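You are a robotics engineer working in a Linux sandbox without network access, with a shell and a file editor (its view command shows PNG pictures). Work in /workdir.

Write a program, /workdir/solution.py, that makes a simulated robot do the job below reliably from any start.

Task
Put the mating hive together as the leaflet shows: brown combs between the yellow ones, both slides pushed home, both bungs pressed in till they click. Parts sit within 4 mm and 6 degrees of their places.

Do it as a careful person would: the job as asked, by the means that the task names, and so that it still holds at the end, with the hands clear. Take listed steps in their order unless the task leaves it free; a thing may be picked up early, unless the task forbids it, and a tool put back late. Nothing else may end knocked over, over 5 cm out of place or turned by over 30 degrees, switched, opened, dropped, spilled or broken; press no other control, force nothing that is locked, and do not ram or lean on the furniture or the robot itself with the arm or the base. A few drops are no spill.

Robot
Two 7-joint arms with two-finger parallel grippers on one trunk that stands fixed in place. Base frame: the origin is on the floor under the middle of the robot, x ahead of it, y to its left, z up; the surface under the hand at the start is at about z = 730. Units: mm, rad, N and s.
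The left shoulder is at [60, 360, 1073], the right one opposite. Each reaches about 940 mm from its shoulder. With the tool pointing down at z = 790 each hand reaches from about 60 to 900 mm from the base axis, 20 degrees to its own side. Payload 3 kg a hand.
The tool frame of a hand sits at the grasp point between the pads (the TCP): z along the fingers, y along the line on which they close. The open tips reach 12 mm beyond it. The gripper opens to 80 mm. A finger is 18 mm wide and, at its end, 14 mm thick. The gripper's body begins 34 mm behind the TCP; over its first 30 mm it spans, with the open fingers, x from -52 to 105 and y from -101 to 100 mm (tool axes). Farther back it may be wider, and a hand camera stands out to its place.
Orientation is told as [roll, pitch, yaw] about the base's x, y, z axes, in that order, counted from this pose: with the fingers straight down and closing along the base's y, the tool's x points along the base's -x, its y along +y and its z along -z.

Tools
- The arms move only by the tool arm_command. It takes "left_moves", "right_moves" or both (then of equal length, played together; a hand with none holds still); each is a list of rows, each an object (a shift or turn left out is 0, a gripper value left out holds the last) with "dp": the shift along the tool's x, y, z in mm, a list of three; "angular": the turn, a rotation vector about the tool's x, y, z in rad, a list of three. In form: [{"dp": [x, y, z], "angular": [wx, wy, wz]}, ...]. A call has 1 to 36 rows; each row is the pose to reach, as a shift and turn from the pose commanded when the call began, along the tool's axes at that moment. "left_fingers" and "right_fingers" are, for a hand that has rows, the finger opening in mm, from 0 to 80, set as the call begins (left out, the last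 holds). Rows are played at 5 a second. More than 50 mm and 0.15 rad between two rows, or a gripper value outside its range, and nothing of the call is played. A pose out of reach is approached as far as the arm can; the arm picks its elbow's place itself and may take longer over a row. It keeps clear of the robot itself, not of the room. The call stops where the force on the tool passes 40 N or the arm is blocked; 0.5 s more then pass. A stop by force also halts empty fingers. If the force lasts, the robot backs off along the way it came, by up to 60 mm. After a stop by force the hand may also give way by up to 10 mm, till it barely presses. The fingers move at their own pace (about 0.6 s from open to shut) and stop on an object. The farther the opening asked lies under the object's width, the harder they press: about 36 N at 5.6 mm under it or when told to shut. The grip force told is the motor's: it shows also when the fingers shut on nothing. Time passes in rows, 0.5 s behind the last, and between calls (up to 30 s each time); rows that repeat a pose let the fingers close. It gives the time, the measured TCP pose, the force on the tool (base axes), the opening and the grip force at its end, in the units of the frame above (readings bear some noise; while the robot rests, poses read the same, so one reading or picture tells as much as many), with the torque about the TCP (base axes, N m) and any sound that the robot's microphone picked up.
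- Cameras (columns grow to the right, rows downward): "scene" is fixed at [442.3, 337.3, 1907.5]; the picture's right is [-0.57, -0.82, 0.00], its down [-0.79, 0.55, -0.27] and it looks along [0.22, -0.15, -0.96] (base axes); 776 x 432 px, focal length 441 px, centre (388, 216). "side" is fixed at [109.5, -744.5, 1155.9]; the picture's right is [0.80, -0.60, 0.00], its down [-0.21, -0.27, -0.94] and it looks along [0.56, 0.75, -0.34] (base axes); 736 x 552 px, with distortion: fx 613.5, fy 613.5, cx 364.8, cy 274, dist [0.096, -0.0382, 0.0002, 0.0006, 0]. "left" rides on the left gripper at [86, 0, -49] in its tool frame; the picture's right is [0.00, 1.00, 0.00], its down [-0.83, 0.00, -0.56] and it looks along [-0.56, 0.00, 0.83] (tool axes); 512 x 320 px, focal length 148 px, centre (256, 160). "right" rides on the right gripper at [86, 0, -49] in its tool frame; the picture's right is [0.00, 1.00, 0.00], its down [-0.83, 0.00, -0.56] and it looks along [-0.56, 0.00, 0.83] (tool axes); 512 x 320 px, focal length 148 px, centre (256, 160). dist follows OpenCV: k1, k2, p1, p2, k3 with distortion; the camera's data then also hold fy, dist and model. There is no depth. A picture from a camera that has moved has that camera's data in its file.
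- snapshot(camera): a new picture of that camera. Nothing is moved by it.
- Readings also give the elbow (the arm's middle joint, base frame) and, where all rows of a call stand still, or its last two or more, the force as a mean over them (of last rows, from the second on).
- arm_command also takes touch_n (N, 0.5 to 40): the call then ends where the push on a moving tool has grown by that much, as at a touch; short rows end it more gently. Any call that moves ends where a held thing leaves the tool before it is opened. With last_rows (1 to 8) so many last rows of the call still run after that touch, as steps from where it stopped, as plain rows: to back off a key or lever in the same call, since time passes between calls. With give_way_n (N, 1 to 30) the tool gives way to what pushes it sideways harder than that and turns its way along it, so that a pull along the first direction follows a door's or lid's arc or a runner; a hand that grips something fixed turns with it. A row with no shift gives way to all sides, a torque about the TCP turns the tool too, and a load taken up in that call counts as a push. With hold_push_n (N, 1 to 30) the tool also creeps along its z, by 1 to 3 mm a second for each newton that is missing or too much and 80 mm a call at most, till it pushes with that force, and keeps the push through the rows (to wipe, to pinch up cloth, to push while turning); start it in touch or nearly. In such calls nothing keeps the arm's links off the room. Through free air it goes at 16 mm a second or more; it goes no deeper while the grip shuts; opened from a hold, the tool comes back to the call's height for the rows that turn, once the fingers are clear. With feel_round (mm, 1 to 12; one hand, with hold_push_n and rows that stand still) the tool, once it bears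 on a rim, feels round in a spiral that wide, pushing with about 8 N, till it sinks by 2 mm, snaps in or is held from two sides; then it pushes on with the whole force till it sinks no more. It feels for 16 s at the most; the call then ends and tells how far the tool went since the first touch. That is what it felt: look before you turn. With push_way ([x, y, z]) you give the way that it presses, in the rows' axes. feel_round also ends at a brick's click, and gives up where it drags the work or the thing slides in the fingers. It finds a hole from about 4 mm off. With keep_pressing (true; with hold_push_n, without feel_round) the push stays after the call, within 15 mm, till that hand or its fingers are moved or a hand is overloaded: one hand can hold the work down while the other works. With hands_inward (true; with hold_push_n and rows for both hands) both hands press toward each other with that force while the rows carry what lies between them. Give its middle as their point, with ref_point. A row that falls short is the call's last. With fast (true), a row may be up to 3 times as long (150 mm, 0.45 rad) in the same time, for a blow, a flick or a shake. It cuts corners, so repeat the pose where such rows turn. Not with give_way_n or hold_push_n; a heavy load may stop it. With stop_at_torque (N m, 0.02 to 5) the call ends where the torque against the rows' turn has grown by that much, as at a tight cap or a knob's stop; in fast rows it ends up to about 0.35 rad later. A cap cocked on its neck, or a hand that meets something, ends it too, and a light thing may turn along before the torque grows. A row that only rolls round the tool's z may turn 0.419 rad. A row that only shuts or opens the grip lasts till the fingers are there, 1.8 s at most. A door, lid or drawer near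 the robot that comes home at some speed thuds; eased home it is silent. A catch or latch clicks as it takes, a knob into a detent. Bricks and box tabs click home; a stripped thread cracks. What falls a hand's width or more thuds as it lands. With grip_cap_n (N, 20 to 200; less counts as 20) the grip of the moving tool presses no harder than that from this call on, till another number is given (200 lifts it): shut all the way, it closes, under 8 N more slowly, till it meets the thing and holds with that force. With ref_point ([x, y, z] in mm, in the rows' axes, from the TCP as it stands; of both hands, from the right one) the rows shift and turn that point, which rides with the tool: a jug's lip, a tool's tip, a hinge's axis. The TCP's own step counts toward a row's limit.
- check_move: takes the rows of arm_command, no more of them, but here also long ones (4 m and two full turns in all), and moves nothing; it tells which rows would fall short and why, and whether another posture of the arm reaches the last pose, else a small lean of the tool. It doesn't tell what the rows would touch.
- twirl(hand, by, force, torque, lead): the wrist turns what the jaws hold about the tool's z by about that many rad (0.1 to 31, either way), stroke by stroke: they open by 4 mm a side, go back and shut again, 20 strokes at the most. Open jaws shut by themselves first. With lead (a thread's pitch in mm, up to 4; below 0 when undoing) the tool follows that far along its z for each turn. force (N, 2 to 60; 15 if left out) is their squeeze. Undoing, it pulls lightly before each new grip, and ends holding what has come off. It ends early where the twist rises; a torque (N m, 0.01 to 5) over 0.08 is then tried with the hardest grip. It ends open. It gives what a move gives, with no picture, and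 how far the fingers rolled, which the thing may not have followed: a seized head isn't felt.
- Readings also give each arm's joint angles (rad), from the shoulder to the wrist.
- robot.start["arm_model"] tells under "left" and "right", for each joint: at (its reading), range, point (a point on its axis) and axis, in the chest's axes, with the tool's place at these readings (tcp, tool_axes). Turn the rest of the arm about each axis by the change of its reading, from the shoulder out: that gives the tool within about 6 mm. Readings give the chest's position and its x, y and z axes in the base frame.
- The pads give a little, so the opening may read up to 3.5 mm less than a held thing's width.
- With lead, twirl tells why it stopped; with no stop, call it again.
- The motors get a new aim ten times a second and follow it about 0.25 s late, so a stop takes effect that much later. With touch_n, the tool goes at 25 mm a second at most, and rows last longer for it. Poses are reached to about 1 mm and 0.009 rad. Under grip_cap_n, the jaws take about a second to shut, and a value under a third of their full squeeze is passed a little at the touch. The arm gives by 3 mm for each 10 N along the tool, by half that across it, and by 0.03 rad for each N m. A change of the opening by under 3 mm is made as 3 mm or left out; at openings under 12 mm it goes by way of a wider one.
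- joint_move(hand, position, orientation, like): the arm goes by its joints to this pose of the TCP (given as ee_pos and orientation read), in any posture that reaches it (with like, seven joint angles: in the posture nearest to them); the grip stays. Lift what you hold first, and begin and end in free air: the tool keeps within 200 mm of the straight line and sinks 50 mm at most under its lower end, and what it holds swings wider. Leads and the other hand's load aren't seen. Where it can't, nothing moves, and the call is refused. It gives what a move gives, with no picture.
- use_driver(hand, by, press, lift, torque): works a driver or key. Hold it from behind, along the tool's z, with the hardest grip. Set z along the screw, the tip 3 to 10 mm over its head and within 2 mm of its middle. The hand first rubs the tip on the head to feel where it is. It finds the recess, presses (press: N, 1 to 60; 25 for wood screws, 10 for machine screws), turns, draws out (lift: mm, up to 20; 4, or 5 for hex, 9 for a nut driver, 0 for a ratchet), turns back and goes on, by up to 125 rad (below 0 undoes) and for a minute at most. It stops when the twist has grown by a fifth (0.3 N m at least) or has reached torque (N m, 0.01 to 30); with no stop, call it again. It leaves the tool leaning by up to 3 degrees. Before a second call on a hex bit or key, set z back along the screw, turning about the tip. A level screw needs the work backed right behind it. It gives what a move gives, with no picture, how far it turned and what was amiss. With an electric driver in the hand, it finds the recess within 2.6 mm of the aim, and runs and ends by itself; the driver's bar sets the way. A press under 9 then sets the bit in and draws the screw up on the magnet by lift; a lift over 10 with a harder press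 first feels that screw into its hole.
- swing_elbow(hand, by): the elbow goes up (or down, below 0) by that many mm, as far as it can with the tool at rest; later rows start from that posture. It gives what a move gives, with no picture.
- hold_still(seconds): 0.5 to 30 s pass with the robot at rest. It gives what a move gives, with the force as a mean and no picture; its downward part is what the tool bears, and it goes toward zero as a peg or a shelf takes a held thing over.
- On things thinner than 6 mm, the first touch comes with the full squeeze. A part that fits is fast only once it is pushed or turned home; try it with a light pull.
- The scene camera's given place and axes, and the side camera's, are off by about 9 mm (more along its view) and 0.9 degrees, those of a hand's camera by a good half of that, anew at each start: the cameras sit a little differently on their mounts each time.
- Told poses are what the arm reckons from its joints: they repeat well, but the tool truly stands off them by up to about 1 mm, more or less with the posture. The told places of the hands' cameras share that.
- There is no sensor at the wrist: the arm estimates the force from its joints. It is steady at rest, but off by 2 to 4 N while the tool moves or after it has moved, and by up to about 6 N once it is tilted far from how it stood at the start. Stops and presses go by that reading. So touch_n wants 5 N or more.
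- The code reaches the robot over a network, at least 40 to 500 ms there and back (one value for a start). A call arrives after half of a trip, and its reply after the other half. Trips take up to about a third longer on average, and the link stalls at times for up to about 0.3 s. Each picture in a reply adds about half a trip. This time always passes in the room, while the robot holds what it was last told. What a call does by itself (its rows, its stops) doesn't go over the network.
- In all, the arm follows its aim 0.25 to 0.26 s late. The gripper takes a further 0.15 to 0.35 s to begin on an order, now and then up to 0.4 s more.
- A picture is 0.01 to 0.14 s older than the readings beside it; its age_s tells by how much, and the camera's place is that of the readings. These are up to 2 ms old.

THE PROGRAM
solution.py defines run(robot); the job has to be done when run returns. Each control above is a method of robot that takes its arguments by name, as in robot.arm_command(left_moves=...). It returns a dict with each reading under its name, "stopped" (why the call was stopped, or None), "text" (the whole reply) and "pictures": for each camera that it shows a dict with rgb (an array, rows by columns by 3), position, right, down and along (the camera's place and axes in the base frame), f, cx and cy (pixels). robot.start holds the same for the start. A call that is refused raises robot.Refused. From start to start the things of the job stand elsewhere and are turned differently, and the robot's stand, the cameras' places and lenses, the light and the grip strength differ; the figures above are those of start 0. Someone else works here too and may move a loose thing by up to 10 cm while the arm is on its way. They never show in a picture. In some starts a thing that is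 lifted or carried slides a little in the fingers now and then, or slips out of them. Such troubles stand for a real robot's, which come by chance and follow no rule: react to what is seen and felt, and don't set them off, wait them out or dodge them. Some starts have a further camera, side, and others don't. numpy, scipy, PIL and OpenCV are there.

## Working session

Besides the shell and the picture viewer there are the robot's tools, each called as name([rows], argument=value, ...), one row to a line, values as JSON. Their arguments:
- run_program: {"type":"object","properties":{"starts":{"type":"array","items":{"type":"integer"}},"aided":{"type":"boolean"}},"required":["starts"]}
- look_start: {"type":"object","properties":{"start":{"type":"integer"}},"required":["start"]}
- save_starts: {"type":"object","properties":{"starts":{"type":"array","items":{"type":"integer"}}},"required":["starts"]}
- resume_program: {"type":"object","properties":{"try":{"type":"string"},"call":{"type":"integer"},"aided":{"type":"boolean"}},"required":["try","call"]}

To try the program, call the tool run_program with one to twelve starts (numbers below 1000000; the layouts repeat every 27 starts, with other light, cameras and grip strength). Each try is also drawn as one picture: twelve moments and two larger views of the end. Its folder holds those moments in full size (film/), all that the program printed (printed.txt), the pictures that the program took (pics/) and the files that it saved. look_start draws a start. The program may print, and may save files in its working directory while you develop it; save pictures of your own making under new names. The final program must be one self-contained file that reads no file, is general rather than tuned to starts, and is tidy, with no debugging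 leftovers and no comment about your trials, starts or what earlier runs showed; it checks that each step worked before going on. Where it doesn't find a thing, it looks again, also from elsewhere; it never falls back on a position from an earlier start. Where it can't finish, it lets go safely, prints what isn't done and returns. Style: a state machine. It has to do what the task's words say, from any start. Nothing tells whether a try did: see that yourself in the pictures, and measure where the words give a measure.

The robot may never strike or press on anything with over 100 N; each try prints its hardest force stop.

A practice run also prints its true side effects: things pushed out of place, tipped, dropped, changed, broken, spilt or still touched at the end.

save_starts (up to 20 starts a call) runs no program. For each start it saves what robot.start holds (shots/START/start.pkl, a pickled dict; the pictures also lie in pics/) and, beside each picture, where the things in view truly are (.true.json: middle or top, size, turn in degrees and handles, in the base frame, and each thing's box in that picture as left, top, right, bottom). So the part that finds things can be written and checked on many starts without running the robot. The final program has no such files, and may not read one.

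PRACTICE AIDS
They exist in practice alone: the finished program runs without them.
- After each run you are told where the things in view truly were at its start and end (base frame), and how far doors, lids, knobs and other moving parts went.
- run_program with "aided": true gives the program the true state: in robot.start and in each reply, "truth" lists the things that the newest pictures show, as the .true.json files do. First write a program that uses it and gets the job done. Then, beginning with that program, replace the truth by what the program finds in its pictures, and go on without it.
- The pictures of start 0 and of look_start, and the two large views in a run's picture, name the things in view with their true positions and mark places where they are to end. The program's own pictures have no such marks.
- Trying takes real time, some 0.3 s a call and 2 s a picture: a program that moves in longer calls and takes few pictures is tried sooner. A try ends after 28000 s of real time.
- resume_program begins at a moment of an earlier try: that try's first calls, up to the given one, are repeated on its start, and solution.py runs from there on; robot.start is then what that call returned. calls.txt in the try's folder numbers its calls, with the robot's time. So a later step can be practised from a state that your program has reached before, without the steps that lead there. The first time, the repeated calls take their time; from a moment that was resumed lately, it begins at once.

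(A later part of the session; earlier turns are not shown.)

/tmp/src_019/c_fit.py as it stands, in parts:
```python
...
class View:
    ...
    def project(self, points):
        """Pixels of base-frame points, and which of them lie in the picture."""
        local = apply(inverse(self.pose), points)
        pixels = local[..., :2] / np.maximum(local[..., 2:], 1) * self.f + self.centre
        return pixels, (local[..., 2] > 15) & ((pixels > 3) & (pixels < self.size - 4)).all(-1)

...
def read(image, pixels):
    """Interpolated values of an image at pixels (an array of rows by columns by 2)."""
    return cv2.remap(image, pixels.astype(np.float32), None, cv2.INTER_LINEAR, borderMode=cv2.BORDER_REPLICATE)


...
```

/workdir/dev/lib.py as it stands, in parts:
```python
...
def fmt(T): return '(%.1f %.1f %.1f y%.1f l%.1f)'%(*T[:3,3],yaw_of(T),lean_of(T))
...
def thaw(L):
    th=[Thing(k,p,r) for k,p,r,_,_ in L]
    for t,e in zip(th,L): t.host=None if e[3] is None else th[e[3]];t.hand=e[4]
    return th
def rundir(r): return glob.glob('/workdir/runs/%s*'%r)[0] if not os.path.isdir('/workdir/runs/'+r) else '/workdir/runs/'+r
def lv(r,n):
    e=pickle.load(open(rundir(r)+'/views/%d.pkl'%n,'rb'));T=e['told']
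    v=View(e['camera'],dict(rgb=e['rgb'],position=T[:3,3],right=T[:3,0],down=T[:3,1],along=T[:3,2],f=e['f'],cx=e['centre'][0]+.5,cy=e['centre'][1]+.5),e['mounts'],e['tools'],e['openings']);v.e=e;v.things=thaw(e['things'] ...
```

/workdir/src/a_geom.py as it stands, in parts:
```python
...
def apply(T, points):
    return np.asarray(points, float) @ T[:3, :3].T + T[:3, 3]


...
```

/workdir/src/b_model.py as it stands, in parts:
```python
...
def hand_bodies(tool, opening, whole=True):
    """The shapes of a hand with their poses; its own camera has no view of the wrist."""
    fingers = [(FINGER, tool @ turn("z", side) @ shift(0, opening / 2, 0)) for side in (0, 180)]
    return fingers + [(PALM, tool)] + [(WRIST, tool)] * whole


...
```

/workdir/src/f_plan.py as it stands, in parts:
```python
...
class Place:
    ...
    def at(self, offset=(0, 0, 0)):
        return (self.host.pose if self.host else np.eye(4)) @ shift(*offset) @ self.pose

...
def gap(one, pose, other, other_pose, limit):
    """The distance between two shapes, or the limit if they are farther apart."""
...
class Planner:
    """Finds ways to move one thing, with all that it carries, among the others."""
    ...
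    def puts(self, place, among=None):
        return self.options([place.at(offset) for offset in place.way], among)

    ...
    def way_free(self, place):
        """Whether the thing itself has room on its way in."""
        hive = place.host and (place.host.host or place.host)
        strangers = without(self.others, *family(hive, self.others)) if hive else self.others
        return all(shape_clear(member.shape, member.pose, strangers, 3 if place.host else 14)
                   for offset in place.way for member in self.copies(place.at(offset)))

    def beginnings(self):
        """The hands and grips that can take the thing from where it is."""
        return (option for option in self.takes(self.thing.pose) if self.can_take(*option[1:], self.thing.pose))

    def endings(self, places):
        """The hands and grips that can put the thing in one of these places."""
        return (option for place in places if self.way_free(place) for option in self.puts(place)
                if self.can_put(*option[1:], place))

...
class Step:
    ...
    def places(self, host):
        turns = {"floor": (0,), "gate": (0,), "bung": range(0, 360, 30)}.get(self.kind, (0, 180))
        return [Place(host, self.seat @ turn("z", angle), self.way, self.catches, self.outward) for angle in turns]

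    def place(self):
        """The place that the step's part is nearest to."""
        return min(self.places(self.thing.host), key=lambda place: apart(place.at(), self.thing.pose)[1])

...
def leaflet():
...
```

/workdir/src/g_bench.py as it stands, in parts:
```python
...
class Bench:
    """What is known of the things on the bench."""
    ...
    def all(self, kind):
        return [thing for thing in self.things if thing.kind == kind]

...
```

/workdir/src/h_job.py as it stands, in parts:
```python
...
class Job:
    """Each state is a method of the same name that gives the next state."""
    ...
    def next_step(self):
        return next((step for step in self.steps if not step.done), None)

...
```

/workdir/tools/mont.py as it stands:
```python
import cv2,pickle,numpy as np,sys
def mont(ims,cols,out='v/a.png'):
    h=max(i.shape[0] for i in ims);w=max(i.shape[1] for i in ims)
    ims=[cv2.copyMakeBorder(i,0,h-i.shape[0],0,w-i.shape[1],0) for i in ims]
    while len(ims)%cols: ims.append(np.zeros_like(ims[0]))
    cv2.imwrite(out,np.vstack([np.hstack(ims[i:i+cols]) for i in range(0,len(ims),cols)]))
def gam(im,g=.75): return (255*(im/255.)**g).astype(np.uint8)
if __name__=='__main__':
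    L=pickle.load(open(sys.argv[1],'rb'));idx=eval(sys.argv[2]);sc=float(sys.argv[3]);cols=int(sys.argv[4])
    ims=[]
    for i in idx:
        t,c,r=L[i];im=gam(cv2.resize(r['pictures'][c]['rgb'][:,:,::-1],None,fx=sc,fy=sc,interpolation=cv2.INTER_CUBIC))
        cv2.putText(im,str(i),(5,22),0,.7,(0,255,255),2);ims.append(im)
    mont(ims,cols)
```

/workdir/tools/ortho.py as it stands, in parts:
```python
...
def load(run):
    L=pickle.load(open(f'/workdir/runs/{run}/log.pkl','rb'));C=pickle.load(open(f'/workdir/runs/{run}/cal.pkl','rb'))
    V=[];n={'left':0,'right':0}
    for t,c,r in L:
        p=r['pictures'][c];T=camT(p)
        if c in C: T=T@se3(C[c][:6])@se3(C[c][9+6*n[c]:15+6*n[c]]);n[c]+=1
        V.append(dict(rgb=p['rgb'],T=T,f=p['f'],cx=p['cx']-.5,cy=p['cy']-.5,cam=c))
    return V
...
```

```bash
cd /workdir; for f in runs/0{19,2}*/log.txt; do grep -B3 -A3 "left the tool; the commanded\|fingers are empty" $f | grep "^     #\|TRUE\|^CARRY" | cut -c1-150 | sed "s/'stopped in row \([0-9]*\).*/ROW \1/" | awk -v f=$f 'NR==1{print f} {print}'; done 2>/dev/null | head -80
```

```text
runs/019_start8/log.txt
     #46 106s r 13r {'touch_n': 9} [579.9, -0.4, 746.5] F[-0.3, -1.9, -0.3] op45.1 
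     #47 108s r 4r {'right_fingers': 0.0} [579.8, -0.4, 746.5] F[-1.2, -2.9, 0.2] op23.7 
CARRY [floor slide] #47 108s cpu24
     #48 110s r 8r  [579.7, -0.8, 769.1] F[-1.4, -2.0, -2.3] op0.0 [ROW 8
   TRUE [('floor', [650.0, 0.0, 740.0], -90.0, 0)]
     #50 111s r 4r {'right_fingers': 0.0} [579.6, -0.8, 769.0] F[-1.3, -2.0, -2.2] op0.0 
     #62 125s r 4r {'right_fingers': 0.0} [579.8, -0.1, 747.0] F[-0.5, -1.4, 0.0] op23.7 
CARRY [floor slide] #62 125s cpu24
     #63 127s r 8r  [579.6, -0.3, 769.3] F[-0.4, -0.5, -3.7] op23.7 
     #64 129s r 14r  [580.0, -1.2, 822.6] F[-1.3, -1.1, -2.5] op0.0 [ROW 4
   TRUE [('floor', [647.0, 2.0, 740.0], -91.0, 0)]
     #66 130s r 4r {'right_fingers': 0.0} [580.1, -1.2, 822.6] F[-1.4, -1.7, -2.6] op0.0 
runs/026_start1/log.txt
     #77 182s l 4r {'left_fingers': 0.0} [622.3, -86.6, 804.6] F[-0.7, 0.3, 0.1] op16.1  
CARRY [entrance slide] #77 182s cpu25
     #78 185s l 8r  [621.5, -86.6, 826.4] F[-2.2, 1.3, -2.0] op16.1  
     #79 188s l 24r  [705.5, 18.9, 943.6] F[-2.3, 1.2, 0.4] op0.0 ['heard: thud, thud', ROW 12
   TRUE [('gate', [285.0, -129.0, 97.0], -41.0, 149)]
     #81 190s l 4r {'left_fingers': 0.0} [705.5, 18.7, 943.6] F[-1.7, 0.2, 0.3] op0.0 ['heard: thud'] 
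runs/026_start17/log.txt
     #426 874s l 4r {'left_fingers': 0.0} [837.2, 395.6, 753.4] F[0.2, -0.9, 2.1] op55.7  
CARRY [crown board] #426 874s cpu120
     #427 876s l 8r  [836.7, 395.5, 775.0] F[0.3, -0.2, -2.5] op55.7  
     #428 878s l 26r  [828.3, 357.2, 898.6] F[-1.1, 0.3, 0.3] op0.0 ['heard: thud', ROW 8
   TRUE [('crown', [842.0, 395.0, 743.0], -97.0, 0)]
     #430 880s l 4r {'left_fingers': 0.0} [828.0, 357.5, 898.3] F[-0.7, -0.5, 0.5] op0.0  
     #466 939s r 4r {'right_fingers': 0.0} [730.9, -332.1, 754.5] F[-0.7, 2.0, 2.9] op31.7  
CARRY [bung 1] #466 939s cpu121
     #467 941s r 8r  [731.2, -332.4, 776.7] F[-0.6, 1.2, -1.0] op31.7  
     #468 943s r 29r  [731.0, -332.4, 882.8] F[-0.8, 1.1, -0.1] op0.0 [ROW 6
   TRUE [('bung', [654.0, -479.0, 741.0], 10.0, 0), ('bung', [746.0, -328.0, 741.0], 32.0, 0)]
     #470 945s r 4r {'right_fingers': 0.0} [731.0, -332.2, 882.9] F[0.0, 1.4, 0.2] op0.0  
runs/026_start2/log.txt
     #61 197s l 4r {'left_fingers': 0.0} [693.6, 59.7, 746.9] F[0.8, -0.5, 0.2] op23.6  
CARRY [floor slide] #61 197s cpu56
     #62 199s l 8r  [693.5, 59.8, 768.3] F[0.6, 1.2, -3.9] op23.6  
     #63 202s l 36r  [631.9, 44.1, 768.4] F[1.1, 0.6, -0.6] op0.0 [ROW 11
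   TRUE [('floor', [590.0, 85.0, 740.0], 56.0, 0)]
     #65 204s l 4r {'left_fingers': 0.0} [632.0, 44.2, 768.2] F[0.9, 0.2, -1.2] op0.0  
     #304 684s l 4r {'left_fingers': 0.0} [636.0, 375.5, 845.9] F[-1.4, 0.3, 0.2] op15.2  
CARRY [yellow frame by the grid] #304 684s cpu73
     #305 687s l 8r  [635.9, 375.7, 867.9] F[0.5, -0.3, -1.9] op15.2  
     #306 689s l 36r  [636.9, 375.0, 973.4] F[-0.8, -0.4, -2.5] op0.0 [ROW 6
   TRUE [('foundation', [632.0, 296.0, 794.0], -92.0, 0), ('foundation', [636.0, 370.0, 796.0], -92.0, 9)]
     #308 691s l 4r {'left_fingers': 0.0} [636.8, 375.0, 973.3] F[-1.4, 0.2, -2.9] op0.0  
```

```bash
cd /workdir; ls runs/026_start1 runs/026_start1/film; grep -n "(held)" runs/026*/log.txt | awk '{ if (match($0,/d\[[^]]*\]/)) { s=substr($0,RSTART+2,RLENGTH-3); n=split(s,a," "); d=sqrt(a[1]^2+a[2]^2+a[3]^2); if (d>3.5) print } }' | cut -c1-170
```

```text
runs/026_start1:
calls.txt
film
film.png
log.txt
pics
printed.txt
solution.py
state
views

runs/026_start1/film:
00_0s.png
01_27s.png
02_52s.png
03_105s.png
04_134s.png
05_180s.png
06_227s.png
07_279s.png
08_339s.png
09_408s.png
10_513s.png
11_613s.png
runs/026_start11/log.txt:65:   see v[48, 49] floor(held) m0.72 w0.63 n191 d[ 1.  -0.3  3.4] 2.5deg err[ 0.3 -0.8  0.4] yaw-104/-104 tilt3
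runs/026_start17/log.txt:589:   see v[413, 414] gate(held) m0.70 w0.50 n62 d[0.2 0.3 3.8] 1.1deg err[-0.2 -0.1 -3.1] yaw-94/-94 tilt0
runs/026_start17/log.txt:804:   see v[543, 544] bung(held) m0.64 w0.53 n31 d[ 0.1 -0.   5.2] 6.9deg err[-0.6 -0.3 -1.8] yaw-94/-84 tilt2
runs/026_start2/log.txt:108:   see v[81, 82] floor(held) m0.74 w0.68 n244 d[ 0.2 -0.5  5.7] 4.0deg err[-0.4 -0.4  0.1] yaw-89/-90 tilt4
runs/026_start3/log.txt:270:   see v[204, 205] gate(held) m0.42 w0.34 n101 d[-4.3  0.2  1.1] 17.5deg err[  2.8   2.6 -21.8] yaw59/61 tilt69
runs/026_start3/log.txt:282:   see v[213, 214] gate(held) m0.34 w0.27 n85 d[-12.   -0.1   0.8] 1.6deg err[ 5.   7.3 -5.1] yaw60/59 tilt55
runs/026_start3/log.txt:432:   see v[325, 326] feeder(held) m0.46 w0.23 n322 d[8.6 0.1 3.3] 10.1deg err[0.  2.6 9.6] yaw90/-90 tilt14
runs/026_start3/log.txt:462:   see v[346, 347] feeder(held) m0.67 w0.60 n252 d[ 2.3 -0.5 10.1] 2.3deg err[ 0.7  0.4 -0.5] yaw90/-90 tilt3
```

```bash
cd /workdir; for s in 2 11 17; do echo == $s; awk '/^REVIEW/{p=1} /^CHOOSE/{if(p)exit} p' runs/026_start$s/log.txt | grep -v "see.* body" | cut -c1-140; done; grep -h "miss" runs/026_start{2,3,11,17}/log.txt | awk '{k=$2; if(!(($0) in s)){s[$0]=1; a[k]=a[k] sprintf(" (%s %s %s)",$4,$6,$8)}} END{for(k in a)print k, a[k]}' | cut -c1-900
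```

```text
== 2
REVIEW [yellow frame by the entrance] #362 785s cpu76
     #363 792s l 19r {'left_fingers': 80.0} [490.0, 399.8, 1059.8] F[1.1, 0.4, -1.7] op80.0  
     #364 796s r 19r {'right_fingers': 80.0} [705.0, -12.3, 964.1] F[0.1, -0.2, 0.3] op80.0  
   see v[365, 366] floor m0.78 w0.61 n101 d[-0.7 -0.   1. ] 2.2deg err[0.2 0.4 0.8] yaw-90/-90 tilt0
   miss floor out -0.4 aside 2.1 deg 3.1 True
   see v[365, 366] gate m0.79 w0.50 n26 d[0.6 0.  0.1] 0.2deg err[ 0.7 -0.9 -0.8] yaw-90/-90 tilt1
   miss gate out 1.0 aside 2.3 deg 1.6 True
   see v[365, 366] grid m0.61 w0.49 n57 d[ 0.9 -2.5  3.4] 1.2deg err[-0.9 -3.6  3.5] yaw-89/90 tilt0
   miss grid out 4.5 aside 1.2 deg 1.3 False
   see v[365, 366] feeder m0.79 w0.64 n123 d[-0.4 -0.1  0.2] 0.7deg err[-1.1 -0.2  0.2] yaw-90/90 tilt0
   miss feeder out 1.0 aside 0.1 deg 0.7 True
   see v[365, 366] comb m0.71 w0.54 n74 d[0.1 0.8 0.2] 0.5deg err[-0.7  0.8 -0.1] yaw-90/-90 tilt0
   miss comb out -0.1 aside 1.0 deg 0.6 True
   see v[365, 366] comb m0.75 w0.55 n71 d[-0.4 -0.3 -0. ] 0.2deg err[-0.6  0.  -0.2] yaw-90/-90 tilt0
   miss comb out -0.2 aside 0.6 deg 0.3 True
   see v[365, 366] comb m0.74 w0.53 n70 d[ 0.1 -0.4  0.2] 0.2deg err[-1.2 -0.2  0.1] yaw-89/-90 tilt0
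   miss comb out 0.1 aside 0.3 deg 0.3 True
   see v[365, 366] foundation m0.81 w0.55 n76 d[-0.5  0.4 -0.2] 0.3deg err[-1.3  0.2 -0. ] yaw89/90 tilt0
   miss foundation out 0.0 aside 0.3 deg 0.1 True
   see v[365, 366] foundation m0.77 w0.59 n71 d[-0.1 -0.4 -0.6] 0.6deg err[-0.4 -0.  -0.4] yaw-89/-90 tilt0
   miss foundation out -0.4 aside 1.0 deg 0.4 True
== 11
REVIEW [yellow frame by the entrance] #308 573s cpu46
     #309 578s l 19r {'left_fingers': 80.0} [489.3, 400.5, 1059.0] F[-1.3, 0.4, -0.2] op79.9  
     #310 583s r 20r {'right_fingers': 80.0} [713.7, 8.8, 964.3] F[-0.9, 0.8, -0.9] op79.5  q-2.0,2.2
   see v[311, 312] floor m0.76 w0.62 n161 d[-1.   0.8  1.6] 1.6deg err[-0.7  0.2  1.2] yaw-90/-90 tilt0
   miss floor out 0.9 aside 1.7 deg 1.9 True
   see v[311, 312] gate m0.76 w0.50 n24 d[ 0.1  0.4 -1.7] 1.1deg err[ 0.6 -0.  -1.4] yaw-90/-90 tilt1
   miss gate out 0.1 aside 0.8 deg 0.3 True
   see v[311, 312] grid m0.56 w0.46 n57 d[ 1.1 -1.9  4.2] 2.0deg err[ 0.9 -3.4  3.2] yaw-89/-90 tilt0
   miss grid out 4.2 aside 1.0 deg 1.7 False
   see v[311, 312] feeder m0.74 w0.63 n133 d[ 0.6 -0.2 -0. ] 0.6deg err[-0.8 -0.  -0.2] yaw89/-91 tilt0
   miss feeder out 0.6 aside 1.0 deg 0.5 True
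   see v[311, 312] comb m0.71 w0.56 n76 d[0.5 0.3 0.1] 0.9deg err[-1.6  0.3 -0.1] yaw-90/-90 tilt0
   miss comb out -0.1 aside 0.9 deg 0.9 True
   see v[311, 312] comb m0.75 w0.55 n68 d[ 0.2 -0.  -0.1] 0.4deg err[-0.5 -0.1 -0.3] yaw-90/-90 tilt0
   miss comb out -0.3 aside 0.9 deg 0.1 True
   see v[311, 312] comb m0.74 w0.54 n70 d[ 0.5 -0.3  0. ] 0.1deg err[-1.   0.4 -0. ] yaw-90/-90 tilt0
   miss comb out -0.0 aside 0.5 deg 0.4 True
   see v[311, 312] foundation m0.74 w0.54 n75 d[ 0.4 -0.4 -0.3] 0.8deg err[-0.5 -0.  -0.1] yaw89/90 tilt0
   miss foundation out -0.1 aside 0.5 deg 0.5 True
   see v[311, 312] foundation m0.77 w0.58 n63 d[ 0.9  0.  -0.6] 0.2deg err[-1.1  0.7 -0.5] yaw-90/-90 tilt0
   miss foundation out -0.4 aside 0.7 deg 0.1 True
== 17
REVIEW [yellow frame by the entrance] #382 800s cpu115
     #383 806s l 20r {'left_fingers': 80.0} [490.3, 399.7, 1060.6] F[-1.3, -0.4, 0.6] op80.1  
     #384 810s r 19r {'right_fingers': 80.0} [714.0, -34.3, 964.8] F[-0.6, 1.0, 0.5] op80.1  
   see v[385, 386] floor m0.75 w0.64 n165 d[0.  0.5 0.9] 1.2deg err[-0.9  0.6  0.8] yaw-94/-94 tilt0
   miss floor out 0.3 aside 0.7 deg 1.4 True
   see v[385, 386] gate m0.75 w0.56 n20 d[-0.1  0.8  3.1] 1.1deg err[-0.4  0.2  2.7] yaw-94/-94 tilt0
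   miss gate out 4.3 aside 0.8 deg 0.2 False
   see v[385, 386] grid m0.60 w0.50 n60 d[0.9 1.2 0.3] 1.2deg err[-0.6 -1.  -0.6] yaw-94/86 tilt0
   miss grid out 0.4 aside 1.0 deg 0.9 True
   see v[385, 386] feeder m0.72 w0.63 n140 d[-1.6  1.4  1.7] 1.2deg err[-3.1  1.   2.4] yaw85/-94 tilt0
   miss feeder out 3.3 aside 1.4 deg 1.0 True
   see v[385, 386] comb m0.70 w0.59 n80 d[1.1 0.6 0.5] 0.6deg err[-1.1  0.8  0.2] yaw85/86 tilt0
   miss comb out 0.3 aside 1.9 deg 0.7 True
   see v[385, 386] comb m0.74 w0.49 n71 d[ 0.1 -0.   0.1] 0.4deg err[-1.6  0.3 -0.1] yaw-94/-94 tilt0
   miss comb out -0.1 aside 0.3 deg 0.2 True
   see v[385, 386] comb m0.72 w0.51 n66 d[-0.6  0.1  0.3] 0.2deg err[-1.7  0.7  0.1] yaw85/86 tilt0
   miss comb out 0.2 aside 0.9 deg 0.3 True
   see v[385, 386] foundation m0.76 w0.55 n80 d[ 0.5  0.4 -0.3] 0.3deg err[-2.4  0.8  0.1] yaw-94/-94 tilt0
   miss foundation out 0.1 aside 0.3 deg 0.1 True
   see v[385, 386] foundation m0.75 w0.55 n68 d[ 0.4  0.5 -0.5] 0.3deg err[-1.   0.4 -0.6] yaw-94/-94 tilt0
   miss foundation out -0.6 aside 1.0 deg 0.6 True
bung  (5.1 0.9 0.5) (-0.1 1.0 0.2) (9.1 2.4 0.9) (-0.1 1.0 2.6) (-0.1 1.0 0.5) (9.2 2.3 0.9) (-0.1 1.0 0.9) (0.4 17.3 0.8)
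crown  (0.7 0.4 0.2) (1.9 1.3 2.5) (2.1 10.5 0.5) (0.4 0.5 0.4) (0.4 8.7 0.7) (0.6 1.2 0.3)
grid  (1.1 0.6 0.1) (4.5 1.2 1.3) (2.3 1.5 2.0) (-0.0 0.3 0.4) (4.2 1.0 1.7) (0.1 0.9 1.9) (0.4 1.0 0.9)
feeder  (0.8 0.8 0.2) (1.0 0.1 0.7) (0.6 1.1 0.6) (0.6 0.3 0.5) (0.6 1.0 0.5) (1.6 0.3 0.4) (3.3 1.4 1.0)
comb  (-0.3 0.8 0.4) (-0.2 0.1 0.2) (-0.1 0.1 0.2) (-0.1 1.0 0.6) (-0.2 0.6 0.3) (0.1 0.3 0.3) (-0.2 1.6 0.7) (0.0 1.4 0.3) (0.3 1.7 0.9) (-0.1 0.4 0.2) (-0.2 1.3 0.4) (-0.0 0.7 0.3) (-0.1 0.9 0.9) (-0.3 0.9 0.1) (-0.0 0.5 0.4) (-0.2 0.3 0.3) (-0.2 0.1 0.3) (-0.1 0.4 0.3) (0.3 1.9 0.7) (-0.1 0.3 0.2) (0.2 0.9 0.3)
gate  (0.9 1.9 1.5) (1.0 2.3 1.6) (1.5 1.3 2.2) (1.9 1.3 0.9) (0.1 0.8 0.3) (1.2 0.2 0.9) (4.3 0.8 0.2) (0.7 1.9 1.8)
floor  (13.7 1.2 0.6) (-0.7 1.3 0.9) (-0.4 2.1 3.1) (15.1 1.4 1.4) (1.0 1.2 0.7) (13.5 0.8 0.6) (0.1 1.2 0.4) (0.9 1.7 1.9) (13.6 1.7 1.2) (0.5 1.0 0.6) (0.3 0.7 1.4)
foundation  (0.3 0.4 0.3) (0.2 0.6 0.2) (0.0 0.3 0.1) (-0.4 1.0 0.4) (0.2 0.4 0.5) (0.2 0.6 0.3) (-0.1 0.5 0.5) (-0.4 0.7 0.1) (0.4 0.6 0.4) (-0.1 1.2 0.3) (0.1 0.3 0.1) (-0.6 1.0 0.6)
```

```bash
cd /workdir; grep -n "^PLAN\|   plan" runs/026_start3/log.txt | cut -c1-150 | tail -32; cat dev/tp; cat dev/t_plan.py 2>/dev/null | head -50
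```

```text
175:PLAN [entrance slide] #125 281s cpu31
176:   plan gate left (625.0 -180.2 735.2 y-96.1 l44.2) -> (837.7 130.5 746.5 y-90.3 l0.0) grip [-18.   0.  67.] tilt 55
180:PLAN [entrance slide] #128 284s cpu32
181:   plan gate left (626.0 -173.3 731.8 y-96.8 l46.0) -> (837.7 130.5 746.5 y-90.3 l0.0) grip [-18.   0.  67.] tilt 55
215:PLAN [entrance slide] #158 344s cpu38
216:   plan gate right (626.6 -173.8 729.4 y83.5 l43.2) -> (609.2 33.3 731.9 y60.0 l69.0) grip [ 0.  0. 58.] tilt 27
238:PLAN [entrance slide] #177 382s cpu42
239:   plan gate left (609.4 33.1 731.9 y59.9 l69.0) -> (570.5 -33.7 730.4 y60.0 l12.0) grip [ 0.  0. 58.] tilt 36
289:PLAN [entrance slide] #219 479s cpu44
290:   plan gate left (609.1 31.2 729.5 y62.9 l66.5) -> (570.5 -33.7 730.4 y60.0 l12.0) grip [ 0.  0. 58.] tilt 24
323:PLAN [entrance slide] #245 540s cpu47
324:   plan gate left (627.7 69.0 732.0 y-127.1 l90.0) -> (836.0 129.6 746.4 y-90.0 l0.0) grip [-18.   0.  67.] tilt 35
360:PLAN [queen grid] #272 596s cpu48
361:   plan body left (836.7 -12.1 730.0 y-89.8 l0.0) -> (730.0 -10.0 730.0 y-90.0 l0.0) grip [-45. -62. 103.] tilt 15
378:PLAN [queen grid] #287 634s cpu50
379:   plan grid right (598.4 -270.6 736.1 y-92.8 l1.4) -> (731.1 -70.9 747.0 y90.1 l0.0) grip [ 0.  0. 96.] tilt 10
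418:PLAN [feeder] #315 690s cpu53
419:   plan feeder right (669.9 -559.3 730.0 y76.5 l0.0) -> (732.9 -104.9 747.0 y90.3 l0.1) grip [ 0.  0. 91.] tilt 0
484:PLAN [brown comb 2] #362 793s cpu61
485:   plan comb left (638.1 218.8 748.0 y91.4 l0.0) -> (737.3 63.1 758.9 y-89.8 l0.1) grip [ 0.  0. 90.] tilt 0
524:PLAN [brown comb 1] #390 854s cpu67
525:   plan comb left (634.0 379.2 748.0 y91.4 l0.0) -> (736.2 96.7 758.9 y-89.7 l0.0) grip [ 0.  0. 90.] tilt 0
566:PLAN [brown comb 3] #420 906s cpu69
567:   plan comb left (636.6 299.9 748.0 y91.4 l0.0) -> (736.7 25.7 759.0 y-89.7 l0.0) grip [ 0.  0. 90.] tilt 0
608:PLAN [yellow frame by the grid] #450 966s cpu76
614:PLAN [yellow frame by the grid] #452 1000s cpu321
648:PLAN [yellow frame by the grid] #476 1082s cpu555
653:PLAN [yellow frame by the grid] #477 1082s cpu820
686:PLAN [yellow frame by the grid] #500 1195s cpu1081
691:PLAN [yellow frame by the grid] #501 1195s cpu1342
724:PLAN [yellow frame by the grid] #524 1300s cpu1619
729:PLAN [yellow frame by the grid] #525 1300s cpu1846
#!/bin/bash
export OMP_NUM_THREADS=1 OPENBLAS_NUM_THREADS=1; cd /workdir; L=${1:-"list(range(27))"}
python dev/t_plan.py "$L[::2]" > /tmp/a & python dev/t_plan.py "$L[1::2]" > /tmp/b; wait; cat /tmp/a /tmp/b | sort -n
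exec(open('/workdir/dev/lib.py').read())
def tilt(T): return round(np.degrees(np.arccos(min(-T[2,2],1)))*np.sign(-T[2,0]+1e-9))
def world(s):
    th=truth(s);K={t.kind:t for t in th}
    for t in th:
        if t.kind in('comb','foundation'):t.host=K['rack']
        elif t.kind=='grid' or (t.kind=='gate' and lean_of(t.pose)<6):t.host=K['block']
        elif t.kind!='gate':t.pose[2,3]=TABLE
        elif lean_of(t.pose)>60:t.pose[2,3]+=TABLE-apply(t.pose,t.shape.corners)[:,2].min()
    if os.path.exists('/workdir/dev/leaf.pkl'):
        L=pickle.load(open('/workdir/dev/leaf.pkl','rb'))[s];th.append(Thing('leaflet',L if 890<L[0,3]<1010 and s!=23 else on_table(950,400,-90)))
    return th,K
def simulate(s,noise=0):
    th,K=world(s);out=[];t0=time.time();B=K['body'];slow=0
    J=Job.__new__(Job);J.bench=Bench();J.bench.things=th;J.steps=leaflet();put=J.bench.relocate;J.step=J.steps[0];state=State.CHOOSE
    for k in range(70):
        if state is State.CHOOSE:J.step=J.next_step()
        st=J.step
        if st is None:break
        t1=time.time()
        try:state=J.plan()
        except Trouble:
            out.append('FAIL-'+st.kind);break
        slow=max(slow,time.time()-t1)
        if state is State.CHOOSE:continue
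        tr=J.move;t=tr.thing;state=State.PLAN
        if isinstance(tr,Push):
            T=t.host.pose@tr.poke;ef=effort(tr.hand,T)
            (t.kind=='floor' or ef>.5) and out.append('P%s%d%s'%(tr.hand[0],tilt(T),'' if ef<.5 else '~%.1f'%ef));t.pose=st.place().at();st.done=True;state=State.CHOOSE
        elif isinstance(tr,Pull):
            al=apply(inverse(t.pose),tr.press[:3,3])[0];[setattr(t,'pose',towed(t.pose,al,tr.way/8)) for _ in range(8)];out.append('pull%d@%d(%d,%d)'%(tilt(tr.press),al,*tr.way[:2]))
        elif tr.track:
            out.append('B[%s]%s(%d,%d,%d)'%(st.kind[:2],tr.hand[0],*tr.place.pose[:2,3],yaw_of(tr.place.pose)));put(B,tr.place.pose)
        elif tr.place.leaning:out.append('flip%s'%tr.hand[0]);t.pose=leaned(tr.place.pose,90);t.host=None
        elif not tr.place.host:out.append('relay[%s]%s(%d,%d)'%(t.kind[:2],tr.hand[0],*tr.place.pose[:2,3]));t.pose=tr.place.pose;t.host=None
        else:
            a=t.pose@tr.grip.pose;b=tr.place.at(tr.place.way[0])@tr.grip.pose;e=tr.place.at(tr.place.way[-1])@tr.grip.pose
            r=route(tr.hand,a,b,tr.grip.width,without(th,t),Thing(t.kind,inverse(tr.grip.pose)));ef=effort(tr.hand,a,b,e)
            (st.kind in('gate','roof') or ef>.5 or not r) and out.append('%s%s%d%s%s'%(st.kind[:2],tr.hand[0].upper(),tilt(e),'' if ef<.5 else '~%.1f'%ef,'' if r else 'NOROUTE'))
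            put(t,tr.place.at(tr.place.way[-1] if t.kind=='floor' else 0*UP));t.host=tr.place.host;st.thing=t;st.done=t.kind not in POKES;state=State.CHOOSE
    print(s,' '.join(out),'%ds/%d'%(time.time()-t0,slow),flush=True)
if len(sys.argv)>1:
    for s in eval(sys.argv[1]):simulate(s)
```

```bash
cd /workdir; cat >> dev/lib.py <<'EOF'
def job_at(r,n):
    S=pickle.load(open(rundir(r)+'/state/%d.pkl'%n,'rb'));J=Job.__new__(Job);J.bench=Bench();th=J.bench.things=thaw(S['things']);J.steps=leaflet()
    for s,(i,done),c in zip(J.steps,S['steps'],S['clicked']):s.thing=None if i is None else th[i];s.done=done;s.clicked=c
    class A: reply=dict(clock=0)
    J.arms=A;J.step=J.next_step();return J
EOF
cat > /tmp/t.py <<'EOF'
exec(open('/workdir/dev/lib.py').read())
J=job_at('026_start3',450);th=J.bench.things
for t in th: print(t.kind,fmt(t.pose),t.host and t.host.kind)
st=J.step;body=J.bench.all('body')[0];P=Planner(J.bench.all('foundation')[0],th)
print('beg',len(list(P.beginnings())),'end',len(list(P.endings(st.places(body)))))
pl=st.places(body)[0];print(P.way_free(pl),len(P.puts(pl)))
for c,h,g in P.puts(pl)[:4]:
    end=pl.at(pl.way[-1]);tool=end@g.pose
    print(c,h,[(t.kind,round(gap(sh,po,t.shape,t.pose,5),1)) for sh,po in hand_bodies(tool,20) for t in P.others if gap(sh,po,t.shape,t.pose,5)<3])
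EOF
OMP_NUM_THREADS=1 python /tmp/t.py
```

```text
roof (893.9 -363.4 730.0 y114.9 l0.0) None
body (736.5 30.2 730.0 y-89.7 l0.0) None
floor (666.5 29.7 737.5 y-89.2 l0.4) body
crown (817.9 365.8 730.0 y-91.0 l0.0) None
comb (734.6 63.6 758.7 y-89.7 l0.6) body
comb (737.5 98.6 759.0 y-89.7 l0.3) body
comb (737.7 27.5 759.2 y-89.8 l0.9) body
foundation (637.3 259.9 748.0 y91.4 l0.0) rack
foundation (635.4 339.9 748.0 y91.4 l0.0) rack
rack (636.4 299.9 730.0 y91.4 l0.0) None
block (598.9 -245.1 730.0 y-92.9 l0.0) None
grid (737.3 -29.9 749.2 y88.4 l0.7) body
gate (736.0 167.9 747.9 y-89.8 l2.2) body
leaflet (943.2 417.7 730.0 y-91.9 l0.0) None
feeder (737.2 -66.5 747.6 y90.1 l0.6) body
bung (624.8 -334.3 730.0 y-0.1 l0.0) None
bung (556.4 -365.3 730.0 y-0.1 l0.0) None
beg 28 end 0
True 36
0.007166678636881368 right [('comb', np.float64(1.7)), ('grid', np.float64(-0.7))]
0.00716667863688201 right [('grid', np.float64(-0.7)), ('comb', np.float64(1.7))]
0.05555555555555555 left [('comb', np.float64(1.8)), ('grid', np.float64(-0.7))]
0.05555555555555555 left [('grid', np.float64(-0.7)), ('comb', np.float64(1.8))]
```

```bash
cd /workdir; awk '/^PLAN \[entrance/{p=1} p' runs/026_start12/log.txt | head -75 | grep -v "_fingers': 80" | sed "s/'//g;s/left_//;s/right_//" | cut -c1-230
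```

```text
PLAN [entrance slide] #56 132s cpu22
   plan body right (829.9 -104.7 730.0 y-92.3 l0.0) -> (860.0 -90.0 730.0 y-75.0 l0.0) grip [  0. -62. 101.] tilt 0
APPROACH [entrance slide] #56 132s cpu64
     #58 173s r 20r {fingers: 36.0} [768.2, -101.4, 901.2] F[1.2, -0.3, 0.7] op36.0  
   see v[59, 60] body m0.64 w0.51 n629 d[ 1.1  0.4 -0.1] 0.0deg err[-0.3 -0.6  0.5] yaw-92/-92 tilt0
GRIP [entrance slide] #60 173s cpu65
     #61 176s r 6r  [769.3, -101.8, 859.0] F[0.9, -0.9, -0.3] op36.0  
   see v[62] body m0.67 w0.48 n461 d[ 0.5  0.5 -0. ] 0.0deg err[ 0.2 -0.1  0.4] yaw-92/-92 tilt0
     #63 180s r 13r {touch_n: 9} [769.7, -100.7, 831.4] F[0.7, -0.9, 0.6] op36.0  
     #64 182s r 4r {fingers: 0.0} [769.6, -100.6, 831.5] F[0.0, -1.0, 2.7] op14.0  
DRAG [entrance slide] #64 182s cpu65
     #65 185s r 12r  [799.3, -105.7, 842.2] F[1.1, -0.9, -8.9] op14.0  
     #66 188s r 7r  [799.6, -106.7, 831.4] F[1.0, -0.6, -6.8] op14.0  
     #67 189s r 4r {fingers: 36.0} [800.4, -106.4, 831.1] F[-0.4, 0.4, -0.3] op36.0  
     #68 192s r 8r  [800.3, -106.0, 901.5] F[0.2, -1.1, -1.8] op36.0  
   see v[69, 70] body m0.68 w0.51 n632 d[ 0.3 -0.4 -0. ] 0.2deg err[-0.6 -0.4  0.5] yaw-74/-75 tilt0
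PLAN [entrance slide] #70 192s cpu65
   plan gate right (664.3 -206.2 731.9 y112.9 l69.0) -> (590.0 -38.4 731.9 y-90.0 l69.0) grip [ 5.  0. 28.] tilt 21
APPROACH [entrance slide] #70 192s cpu68
     #72 204s r 35r {fingers: 70.0} [675.4, -230.8, 822.9] F[0.4, -1.7, -0.8] op70.0  
   see v[73, 74] gate m0.62 w0.59 n99 d[ 0.8  0.6 -0. ] 0.1deg err[ 0. -1.  0.] yaw112/112 tilt68
GRIP [entrance slide] #74 204s cpu68
     #75 206s r 6r  [675.9, -230.5, 781.6] F[0.4, -1.8, -0.5] op70.0  
   see v[76] gate m0.57 w0.45 n86 d[0.5 0.3 0. ] 0.1deg err[ 0.5 -0.7  0. ] yaw112/112 tilt68
     #77 210s r 15r {touch_n: 9} [675.4, -228.1, 746.6] F[1.0, -1.4, 1.0] op70.0  
     #78 212s r 4r {fingers: 0.0} [675.4, -228.0, 746.7] F[1.0, -1.6, 1.0] op59.2  
CARRY [entrance slide] #78 212s cpu68
     #79 215s r 8r  [675.7, -227.8, 768.7] F[1.0, -1.5, -1.1] op59.2  
     #80 223s r 36r  [589.9, -13.4, 765.0] F[0.4, 0.0, 1.5] op59.2  
     #81 224s r 2r  [589.8, -13.3, 756.9] F[1.1, -0.7, 0.6] op59.2  
INSERT [entrance slide] #81 224s cpu68
   see v[82, 83] gate(held) m0.71 w0.55 n54 d[ 1.5 -0.   0.4] 0.9deg err[-0.2 -1.1  0.4] yaw-89/-90 tilt68
     #84 226s r 3r {touch_n: 10} [589.4, -12.8, 752.2] F[0.8, 0.6, 0.5] op59.2  
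   see v[85, 86] gate(held) m0.68 w0.59 n73 d[ 0.1 -0.  -0.2] 0.1deg err[-0.6 -1.8  0.7] yaw-90/-91 tilt69
     #87 229s r 10r {touch_n: 7} [590.3, -11.7, 747.0] F[1.2, -0.1, 6.1] op59.2  
RELEASE [entrance slide] #87 229s cpu68
     #88 232s r 4r {fingers: 70.0} [590.2, -11.8, 746.9] F[2.2, 0.6, 1.1] op70.2  
     #89 234s r 7r  [590.0, -9.6, 797.6] F[1.9, -0.3, 0.3] op70.2  
CHECK [entrance slide] #89 234s cpu68
   see v[90, 91] gate m0.76 w0.66 n107 d[ 0.1  0.  -0. ] 0.0deg err[ 0.1 -2.   0. ] yaw-90/-90 tilt68
PLAN [entrance slide] #91 234s cpu68
   plan gate left (590.1 -38.4 731.9 y-90.0 l69.0) -> (609.5 33.7 730.4 y-120.0 l12.0) grip [ 0.  0. 58.] tilt 48
APPROACH [entrance slide] #91 234s cpu69
     #93 246s l 21r {fingers: 76.0} [589.5, 19.8, 828.1] F[0.2, 1.4, 0.2] op75.6  
   see v[94, 95] gate m0.69 w0.63 n106 d[-0.5  0.4 -0. ] 0.1deg err[-0.4 -1.6  0. ] yaw-89/-90 tilt68
GRIP [entrance slide] #95 246s cpu69
     #96 248s l 6r  [589.9, 20.3, 785.8] F[0.7, 1.0, 0.5] op75.6  
   see v[97] gate m0.76 w0.53 n69 d[-0.2  0.  -0. ] 0.0deg err[-0.5 -1.6  0. ] yaw-89/-90 tilt68
     #98 252s l 15r {touch_n: 9} [590.0, 16.1, 752.2] F[1.0, -0.1, 0.5] op75.6  
     #99 254s l 4r {fingers: 0.0} [590.1, 16.1, 752.2] F[1.1, -0.1, 0.5] op60.0  
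CARRY [entrance slide] #99 254s cpu69
     #100 257s l 8r  [589.8, 16.1, 774.3] F[2.1, 0.9, -1.9] op60.0  
     #101 262s l 26r  [602.8, 23.5, 796.9] F[-0.8, 0.6, -0.8] op60.0  
INSERT [entrance slide] #101 262s cpu69
   see v[102, 103] gate(held) m0.79 w0.57 n72 d[ 0.4 -0.4  0.3] 0.4deg err[-0.   0.8 -1.1] yaw-119/-120 tilt13
     #104 264s l 3r {touch_n: 10} [603.7, 23.0, 793.0] F[-0.8, 0.8, 0.2] op60.0  
   see v[105, 106] gate(held) m0.78 w0.56 n73 d[-0.5 -0.4 -0. ] 0.1deg err[-0.8  0.2 -1.4] yaw-119/-120 tilt13
     #107 268s l 9r {touch_n: 7} [604.5, 23.3, 786.0] F[-0.8, 0.5, 0.9] op60.0  
     #108 276s l 36r  [590.9, -4.1, 779.9] F[1.1, 7.8, 21.7] op60.0  
     #109 281s l 28r  [574.5, -17.3, 745.8] F[1.1, 0.8, 0.7] op59.5 [left hand out of reach, approached as far as the arm can: row 22 (row 22: joint 7 at its end (1 is at the shoulder); short by 1.0 mm and 0.052 rad), stopped in r
entrance slide: the left arm stopped: stopped in row 22 (left hand): the force on the tool passed its limit at 40 N (the readings are from after the stop); the commanded pose is now the measured one
RECOVER [entrance slide] #109 281s cpu69
   TRUE [(gate, [568.0, -40.0, 753.0], 68.0, 74)]
     #111 283s l 4r {fingers: 0.0} [574.5, -17.3, 745.8] F[0.6, 1.0, -0.1] op59.5  
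CARRY [entrance slide] #111 283s cpu69
     #112 285s l 8r  [575.0, -16.9, 767.2] F[0.3, 1.5, -1.1] op59.5  q-0.4,1.2
     #113 286s l 36r  [576.0, -16.4, 786.0] F[-1.6, 2.8, -1.0] op59.5 [left hand out of reach, approached as far as the arm can: row 2 (row 2: joint 7 at its end (1 is at the shoulder); short by 6.0 mm and 0.0 rad)] q-0.4,1.3
entrance slide: the left arm stopped: out of reach
RECOVER [entrance slide] #113 286s cpu70
   TRUE [(gate, [570.0, -39.0, 794.0], 69.0, 74)]
     #115 288s l 4r {fingers: 0.0} [576.0, -16.3, 785.8] F[-1.4, 3.2, -0.7] op59.5  q-0.4,1.3
CARRY [entrance slide] #115 288s cpu70
```

```bash
cd /workdir; awk '/^PLAN \[entrance/{p=1} /^CHOOSE/{if(p&&n++>1)exit} p' runs/026_start17/log.txt | head -75 | grep -v "_fingers': 80" | sed "s/'//g;s/left_//;s/right_//" | cut -c1-200
```

```text
PLAN [entrance slide] #99 233s cpu29
   plan body left (821.6 1.4 730.0 y-90.1 l0.0) -> (860.0 10.0 730.0 y-80.0 l0.0) grip [-45. -62. 103.] tilt 15
APPROACH [entrance slide] #99 233s cpu90
     #101 274s l 20r {fingers: 36.0} [759.7, 48.9, 908.9] F[-1.0, 1.0, 1.9] op35.6  
   see v[102, 103] body m0.69 w0.56 n666 d[ 0.2  0.7 -0. ] 0.1deg err[-0.2 -0.1  0.5] yaw-89/-90 tilt0
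GRIP [entrance slide] #103 274s cpu91
     #104 277s l 6r  [760.0, 48.8, 866.9] F[-0.7, 0.2, 0.8] op35.6  
   see v[105] body m0.70 w0.63 n450 d[0.1 0.2 0. ] 0.0deg err[-0.1  0.1  0.5] yaw-89/-90 tilt0
     #106 281s l 15r {touch_n: 9} [760.4, 47.1, 832.5] F[0.7, 1.2, 1.0] op35.6  
     #107 283s l 4r {fingers: 0.0} [760.4, 47.2, 832.5] F[0.9, 1.2, 1.1] op14.1  
DRAG [entrance slide] #107 283s cpu91
     #108 286s l 9r  [791.0, 43.7, 844.1] F[-1.2, 1.1, -8.1] op14.1  
     #109 288s l 7r  [791.5, 43.7, 832.7] F[0.9, -0.2, -7.2] op14.1  
     #110 291s l 4r {fingers: 36.0} [791.5, 43.9, 832.6] F[-1.2, -0.1, 0.3] op36.1  
     #111 294s l 9r  [791.3, 45.3, 909.2] F[-0.3, 1.1, -0.4] op36.1  
   see v[112, 113] body m0.73 w0.70 n657 d[ 0.3  0.  -0. ] 0.2deg err[-0.1  0.1  0.5] yaw-79/-80 tilt0
PLAN [entrance slide] #113 294s cpu91
   plan gate right (719.3 -232.0 731.9 y-123.2 l69.0) -> (551.6 0.0 731.9 y180.0 l69.0) grip [ 0.  0. 58.] tilt 9
APPROACH [entrance slide] #113 294s cpu93
     #115 306s r 20r {fingers: 76.0} [749.2, -186.5, 822.5] F[-0.9, 0.0, -0.3] op75.9  
   see v[116, 117] gate m0.73 w0.63 n104 d[-0.4 -0.6 -0. ] 0.1deg err[-1.1 -0.5  0. ] yaw-123/-124 tilt68
GRIP [entrance slide] #117 306s cpu93
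     #118 309s r 6r  [748.4, -186.9, 780.6] F[-0.4, 0.5, -0.5] op75.9  
   see v[119] gate m0.76 w0.61 n86 d[-0.2 -0.4 -0. ] 0.2deg err[-1.3 -0.9  0. ] yaw-123/-124 tilt68
     #120 312s r 13r {touch_n: 9} [748.5, -187.4, 752.9] F[-0.1, 0.8, 1.2] op75.9  
     #121 314s r 4r {fingers: 0.0} [748.4, -187.4, 752.8] F[-0.3, 0.7, 1.4] op59.8  
CARRY [entrance slide] #121 314s cpu93
     #122 316s r 8r  [748.4, -187.2, 774.4] F[-0.7, 0.6, -1.0] op59.8  
     #123 321s r 17r  [605.9, 0.0, 762.7] F[0.1, 0.0, -0.3] op59.8  
INSERT [entrance slide] #123 321s cpu93
   see v[124, 125] gate(held) m0.76 w0.63 n79 d[-1.  -0.1  0.9] 0.4deg err[-1.2 -0.2 -1.2] yaw-179/180 tilt68
     #126 324s r 12r {touch_n: 7} [605.7, 0.3, 752.9] F[-0.5, 0.4, 0.8] op59.8  
RELEASE [entrance slide] #126 324s cpu93
     #127 326s r 4r {fingers: 76.0} [605.8, 0.4, 752.3] F[-0.9, -0.1, 0.5] op75.9  
     #128 328s r 6r  [605.3, 0.4, 797.6] F[-1.5, 0.7, -0.4] op75.9  
CHECK [entrance slide] #128 328s cpu93
   see v[129, 130] gate m0.76 w0.67 n106 d[-0. -0. -0.] 0.0deg err[-1. -0.  0.] yaw179/180 tilt68
PLAN [entrance slide] #130 328s cpu93
   plan gate left (551.5 -0.0 731.9 y180.0 l69.0) -> (609.5 -6.3 730.4 y-120.0 l12.0) grip [ 0.  0. 58.] tilt 48
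APPROACH [entrance slide] #130 328s cpu94
     #132 342s l 33r {fingers: 76.0} [609.0, -0.1, 828.2] F[1.5, -0.4, 2.4] op75.7  
   see v[133, 134] gate m0.75 w0.66 n100 d[-0.2  0.3  0. ] 0.0deg err[-1.3  0.3  0. ] yaw179/180 tilt68
GRIP [entrance slide] #134 342s cpu94
     #135 345s l 6r  [609.0, 0.3, 786.6] F[0.3, 0.6, 2.1] op75.7  
   see v[136] gate m0.76 w0.53 n70 d[-0.4  0.2  0. ] 0.0deg err[-1.7  0.5  0.1] yaw-179/180 tilt68
     #137 349s l 15r {touch_n: 9} [604.4, -0.2, 752.6] F[1.7, 0.0, 0.5] op75.7  
     #138 351s l 4r {fingers: 0.0} [604.5, -0.2, 752.6] F[1.5, 0.1, 0.3] op60.1  
CARRY [entrance slide] #138 351s cpu94
     #139 353s l 8r  [604.5, -0.6, 774.5] F[2.3, -0.9, -1.4] op60.1  
     #140 359s l 25r  [603.5, -16.7, 797.0] F[0.9, -1.5, -0.1] op60.1  
INSERT [entrance slide] #140 359s cpu94
   see v[141, 142] gate(held) m0.78 w0.55 n72 d[ 1.1 -0.9 -0.4] 0.5deg err[-0.6  0.1 -0.7] yaw-120/-120 tilt13
     #143 361s l 4r {touch_n: 10} [604.1, -17.3, 791.1] F[-0.9, -2.1, 0.2] op60.1  
   see v[144, 145] gate(held) m0.78 w0.59 n72 d[ 0.3 -0.1 -0.6] 0.2deg err[-1.1  0.2 -0.1] yaw-119/-120 tilt13
     #146 364s l 10r {touch_n: 7} [603.9, -17.7, 784.7] F[-1.3, -1.4, 3.8] op60.1  
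     #147 372s l 36r  [590.8, -44.2, 775.5] F[5.8, 1.5, 17.7] op60.1  
     #148 379s l 28r  [580.8, -56.4, 742.6] F[-0.1, -0.1, 11.5] op60.1  
RELEASE [entrance slide] #148 379s cpu94
     #149 382s l 4r {fingers: 76.0} [580.6, -56.7, 742.6] F[0.5, 0.2, 1.5] op75.9  
     #150 383s l 6r  [579.2, -55.5, 779.7] F[0.3, 0.4, 0.9] op75.9  
CHECK [entrance slide] #150 383s cpu94
   see v[151, 152] gate m0.46 w0.35 n108 d[ 0. -0. -0.] 0.0deg err[22.  39.  -0.2] yaw-120/-118 tilt90
entrance slide: the gate isnt where it was
RECOVER [entrance slide] #152 383s cpu95
   TRUE [(gate, [568.0, -79.0, 743.0], -118.0, 90)]
     #154 387s l 8r  [578.9, -55.6, 850.2] F[0.0, -0.3, -0.7] op75.9  
SEARCH [entrance slide] #154 387s cpu95
   miss floor out 0.5 aside 1.0 deg 0.6 True
   found gate (549.1 -111.4 732.0 y64.4 l90.0) m0.76 w0.62 err[-1.1  0.  -0.2] yaw64/-118 tilt90
CHOOSE [entrance slide] #156 387s cpu96
PLAN [entrance slide] #156 387s cpu96
   plan gate left (549.1 -111.4 732.0 y64.4 l90.0) -> (836.4 146.4 746.5 y-79.8 l0.0) grip [-18.   0.  67.] tilt 45
```

```bash
cd /workdir; cat > /tmp/t.py <<'EOF'
exec(open('/workdir/dev/lib.py').read())
ims=[]
for r,n in (('026_start17',144),('026_start17',145),('026_start17',151),('026_start17',152),('026_start12',106),('026_start12',110)):
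    v=lv(r,n);g=[t for t in v.things if t.kind=='gate'][0];p=v.project(apply(v.place(g),g.shape.middle))[0].astype(int)
    R=70 if v.camera=='left' else 35
    im=np.pad(np.clip(v.rgb,0,255).astype('u1')[:,:,::-1],((R,R),(R,R),(0,0)))[p[1]:p[1]+2*R,p[0]:p[0]+2*R]
    ims.append(gam(cv2.resize(im,(300,300),interpolation=cv2.INTER_CUBIC)))
cv2.imwrite('v/a.png',np.vstack([np.hstack(ims[:3]),np.hstack(ims[3:])]))
EOF
OMP_NUM_THREADS=1 python /tmp/t.py; grep "#109" runs/026_start12/log.txt | head -1 | cut -c1-600
```

```text
     #109 281s l 28r  [574.5, -17.3, 745.8] F[1.1, 0.8, 0.7] op59.5 ['left hand out of reach, approached as far as the arm can: row 22 (row 22: joint 7 at its end (1 is at the shoulder); short by 1.0 mm and 0.052 rad)', 'stopped in row 22 (left hand): the force on the tool passed its limit at 40 N (the readings are from after the stop); the commanded pose is now the measured one'] 
```

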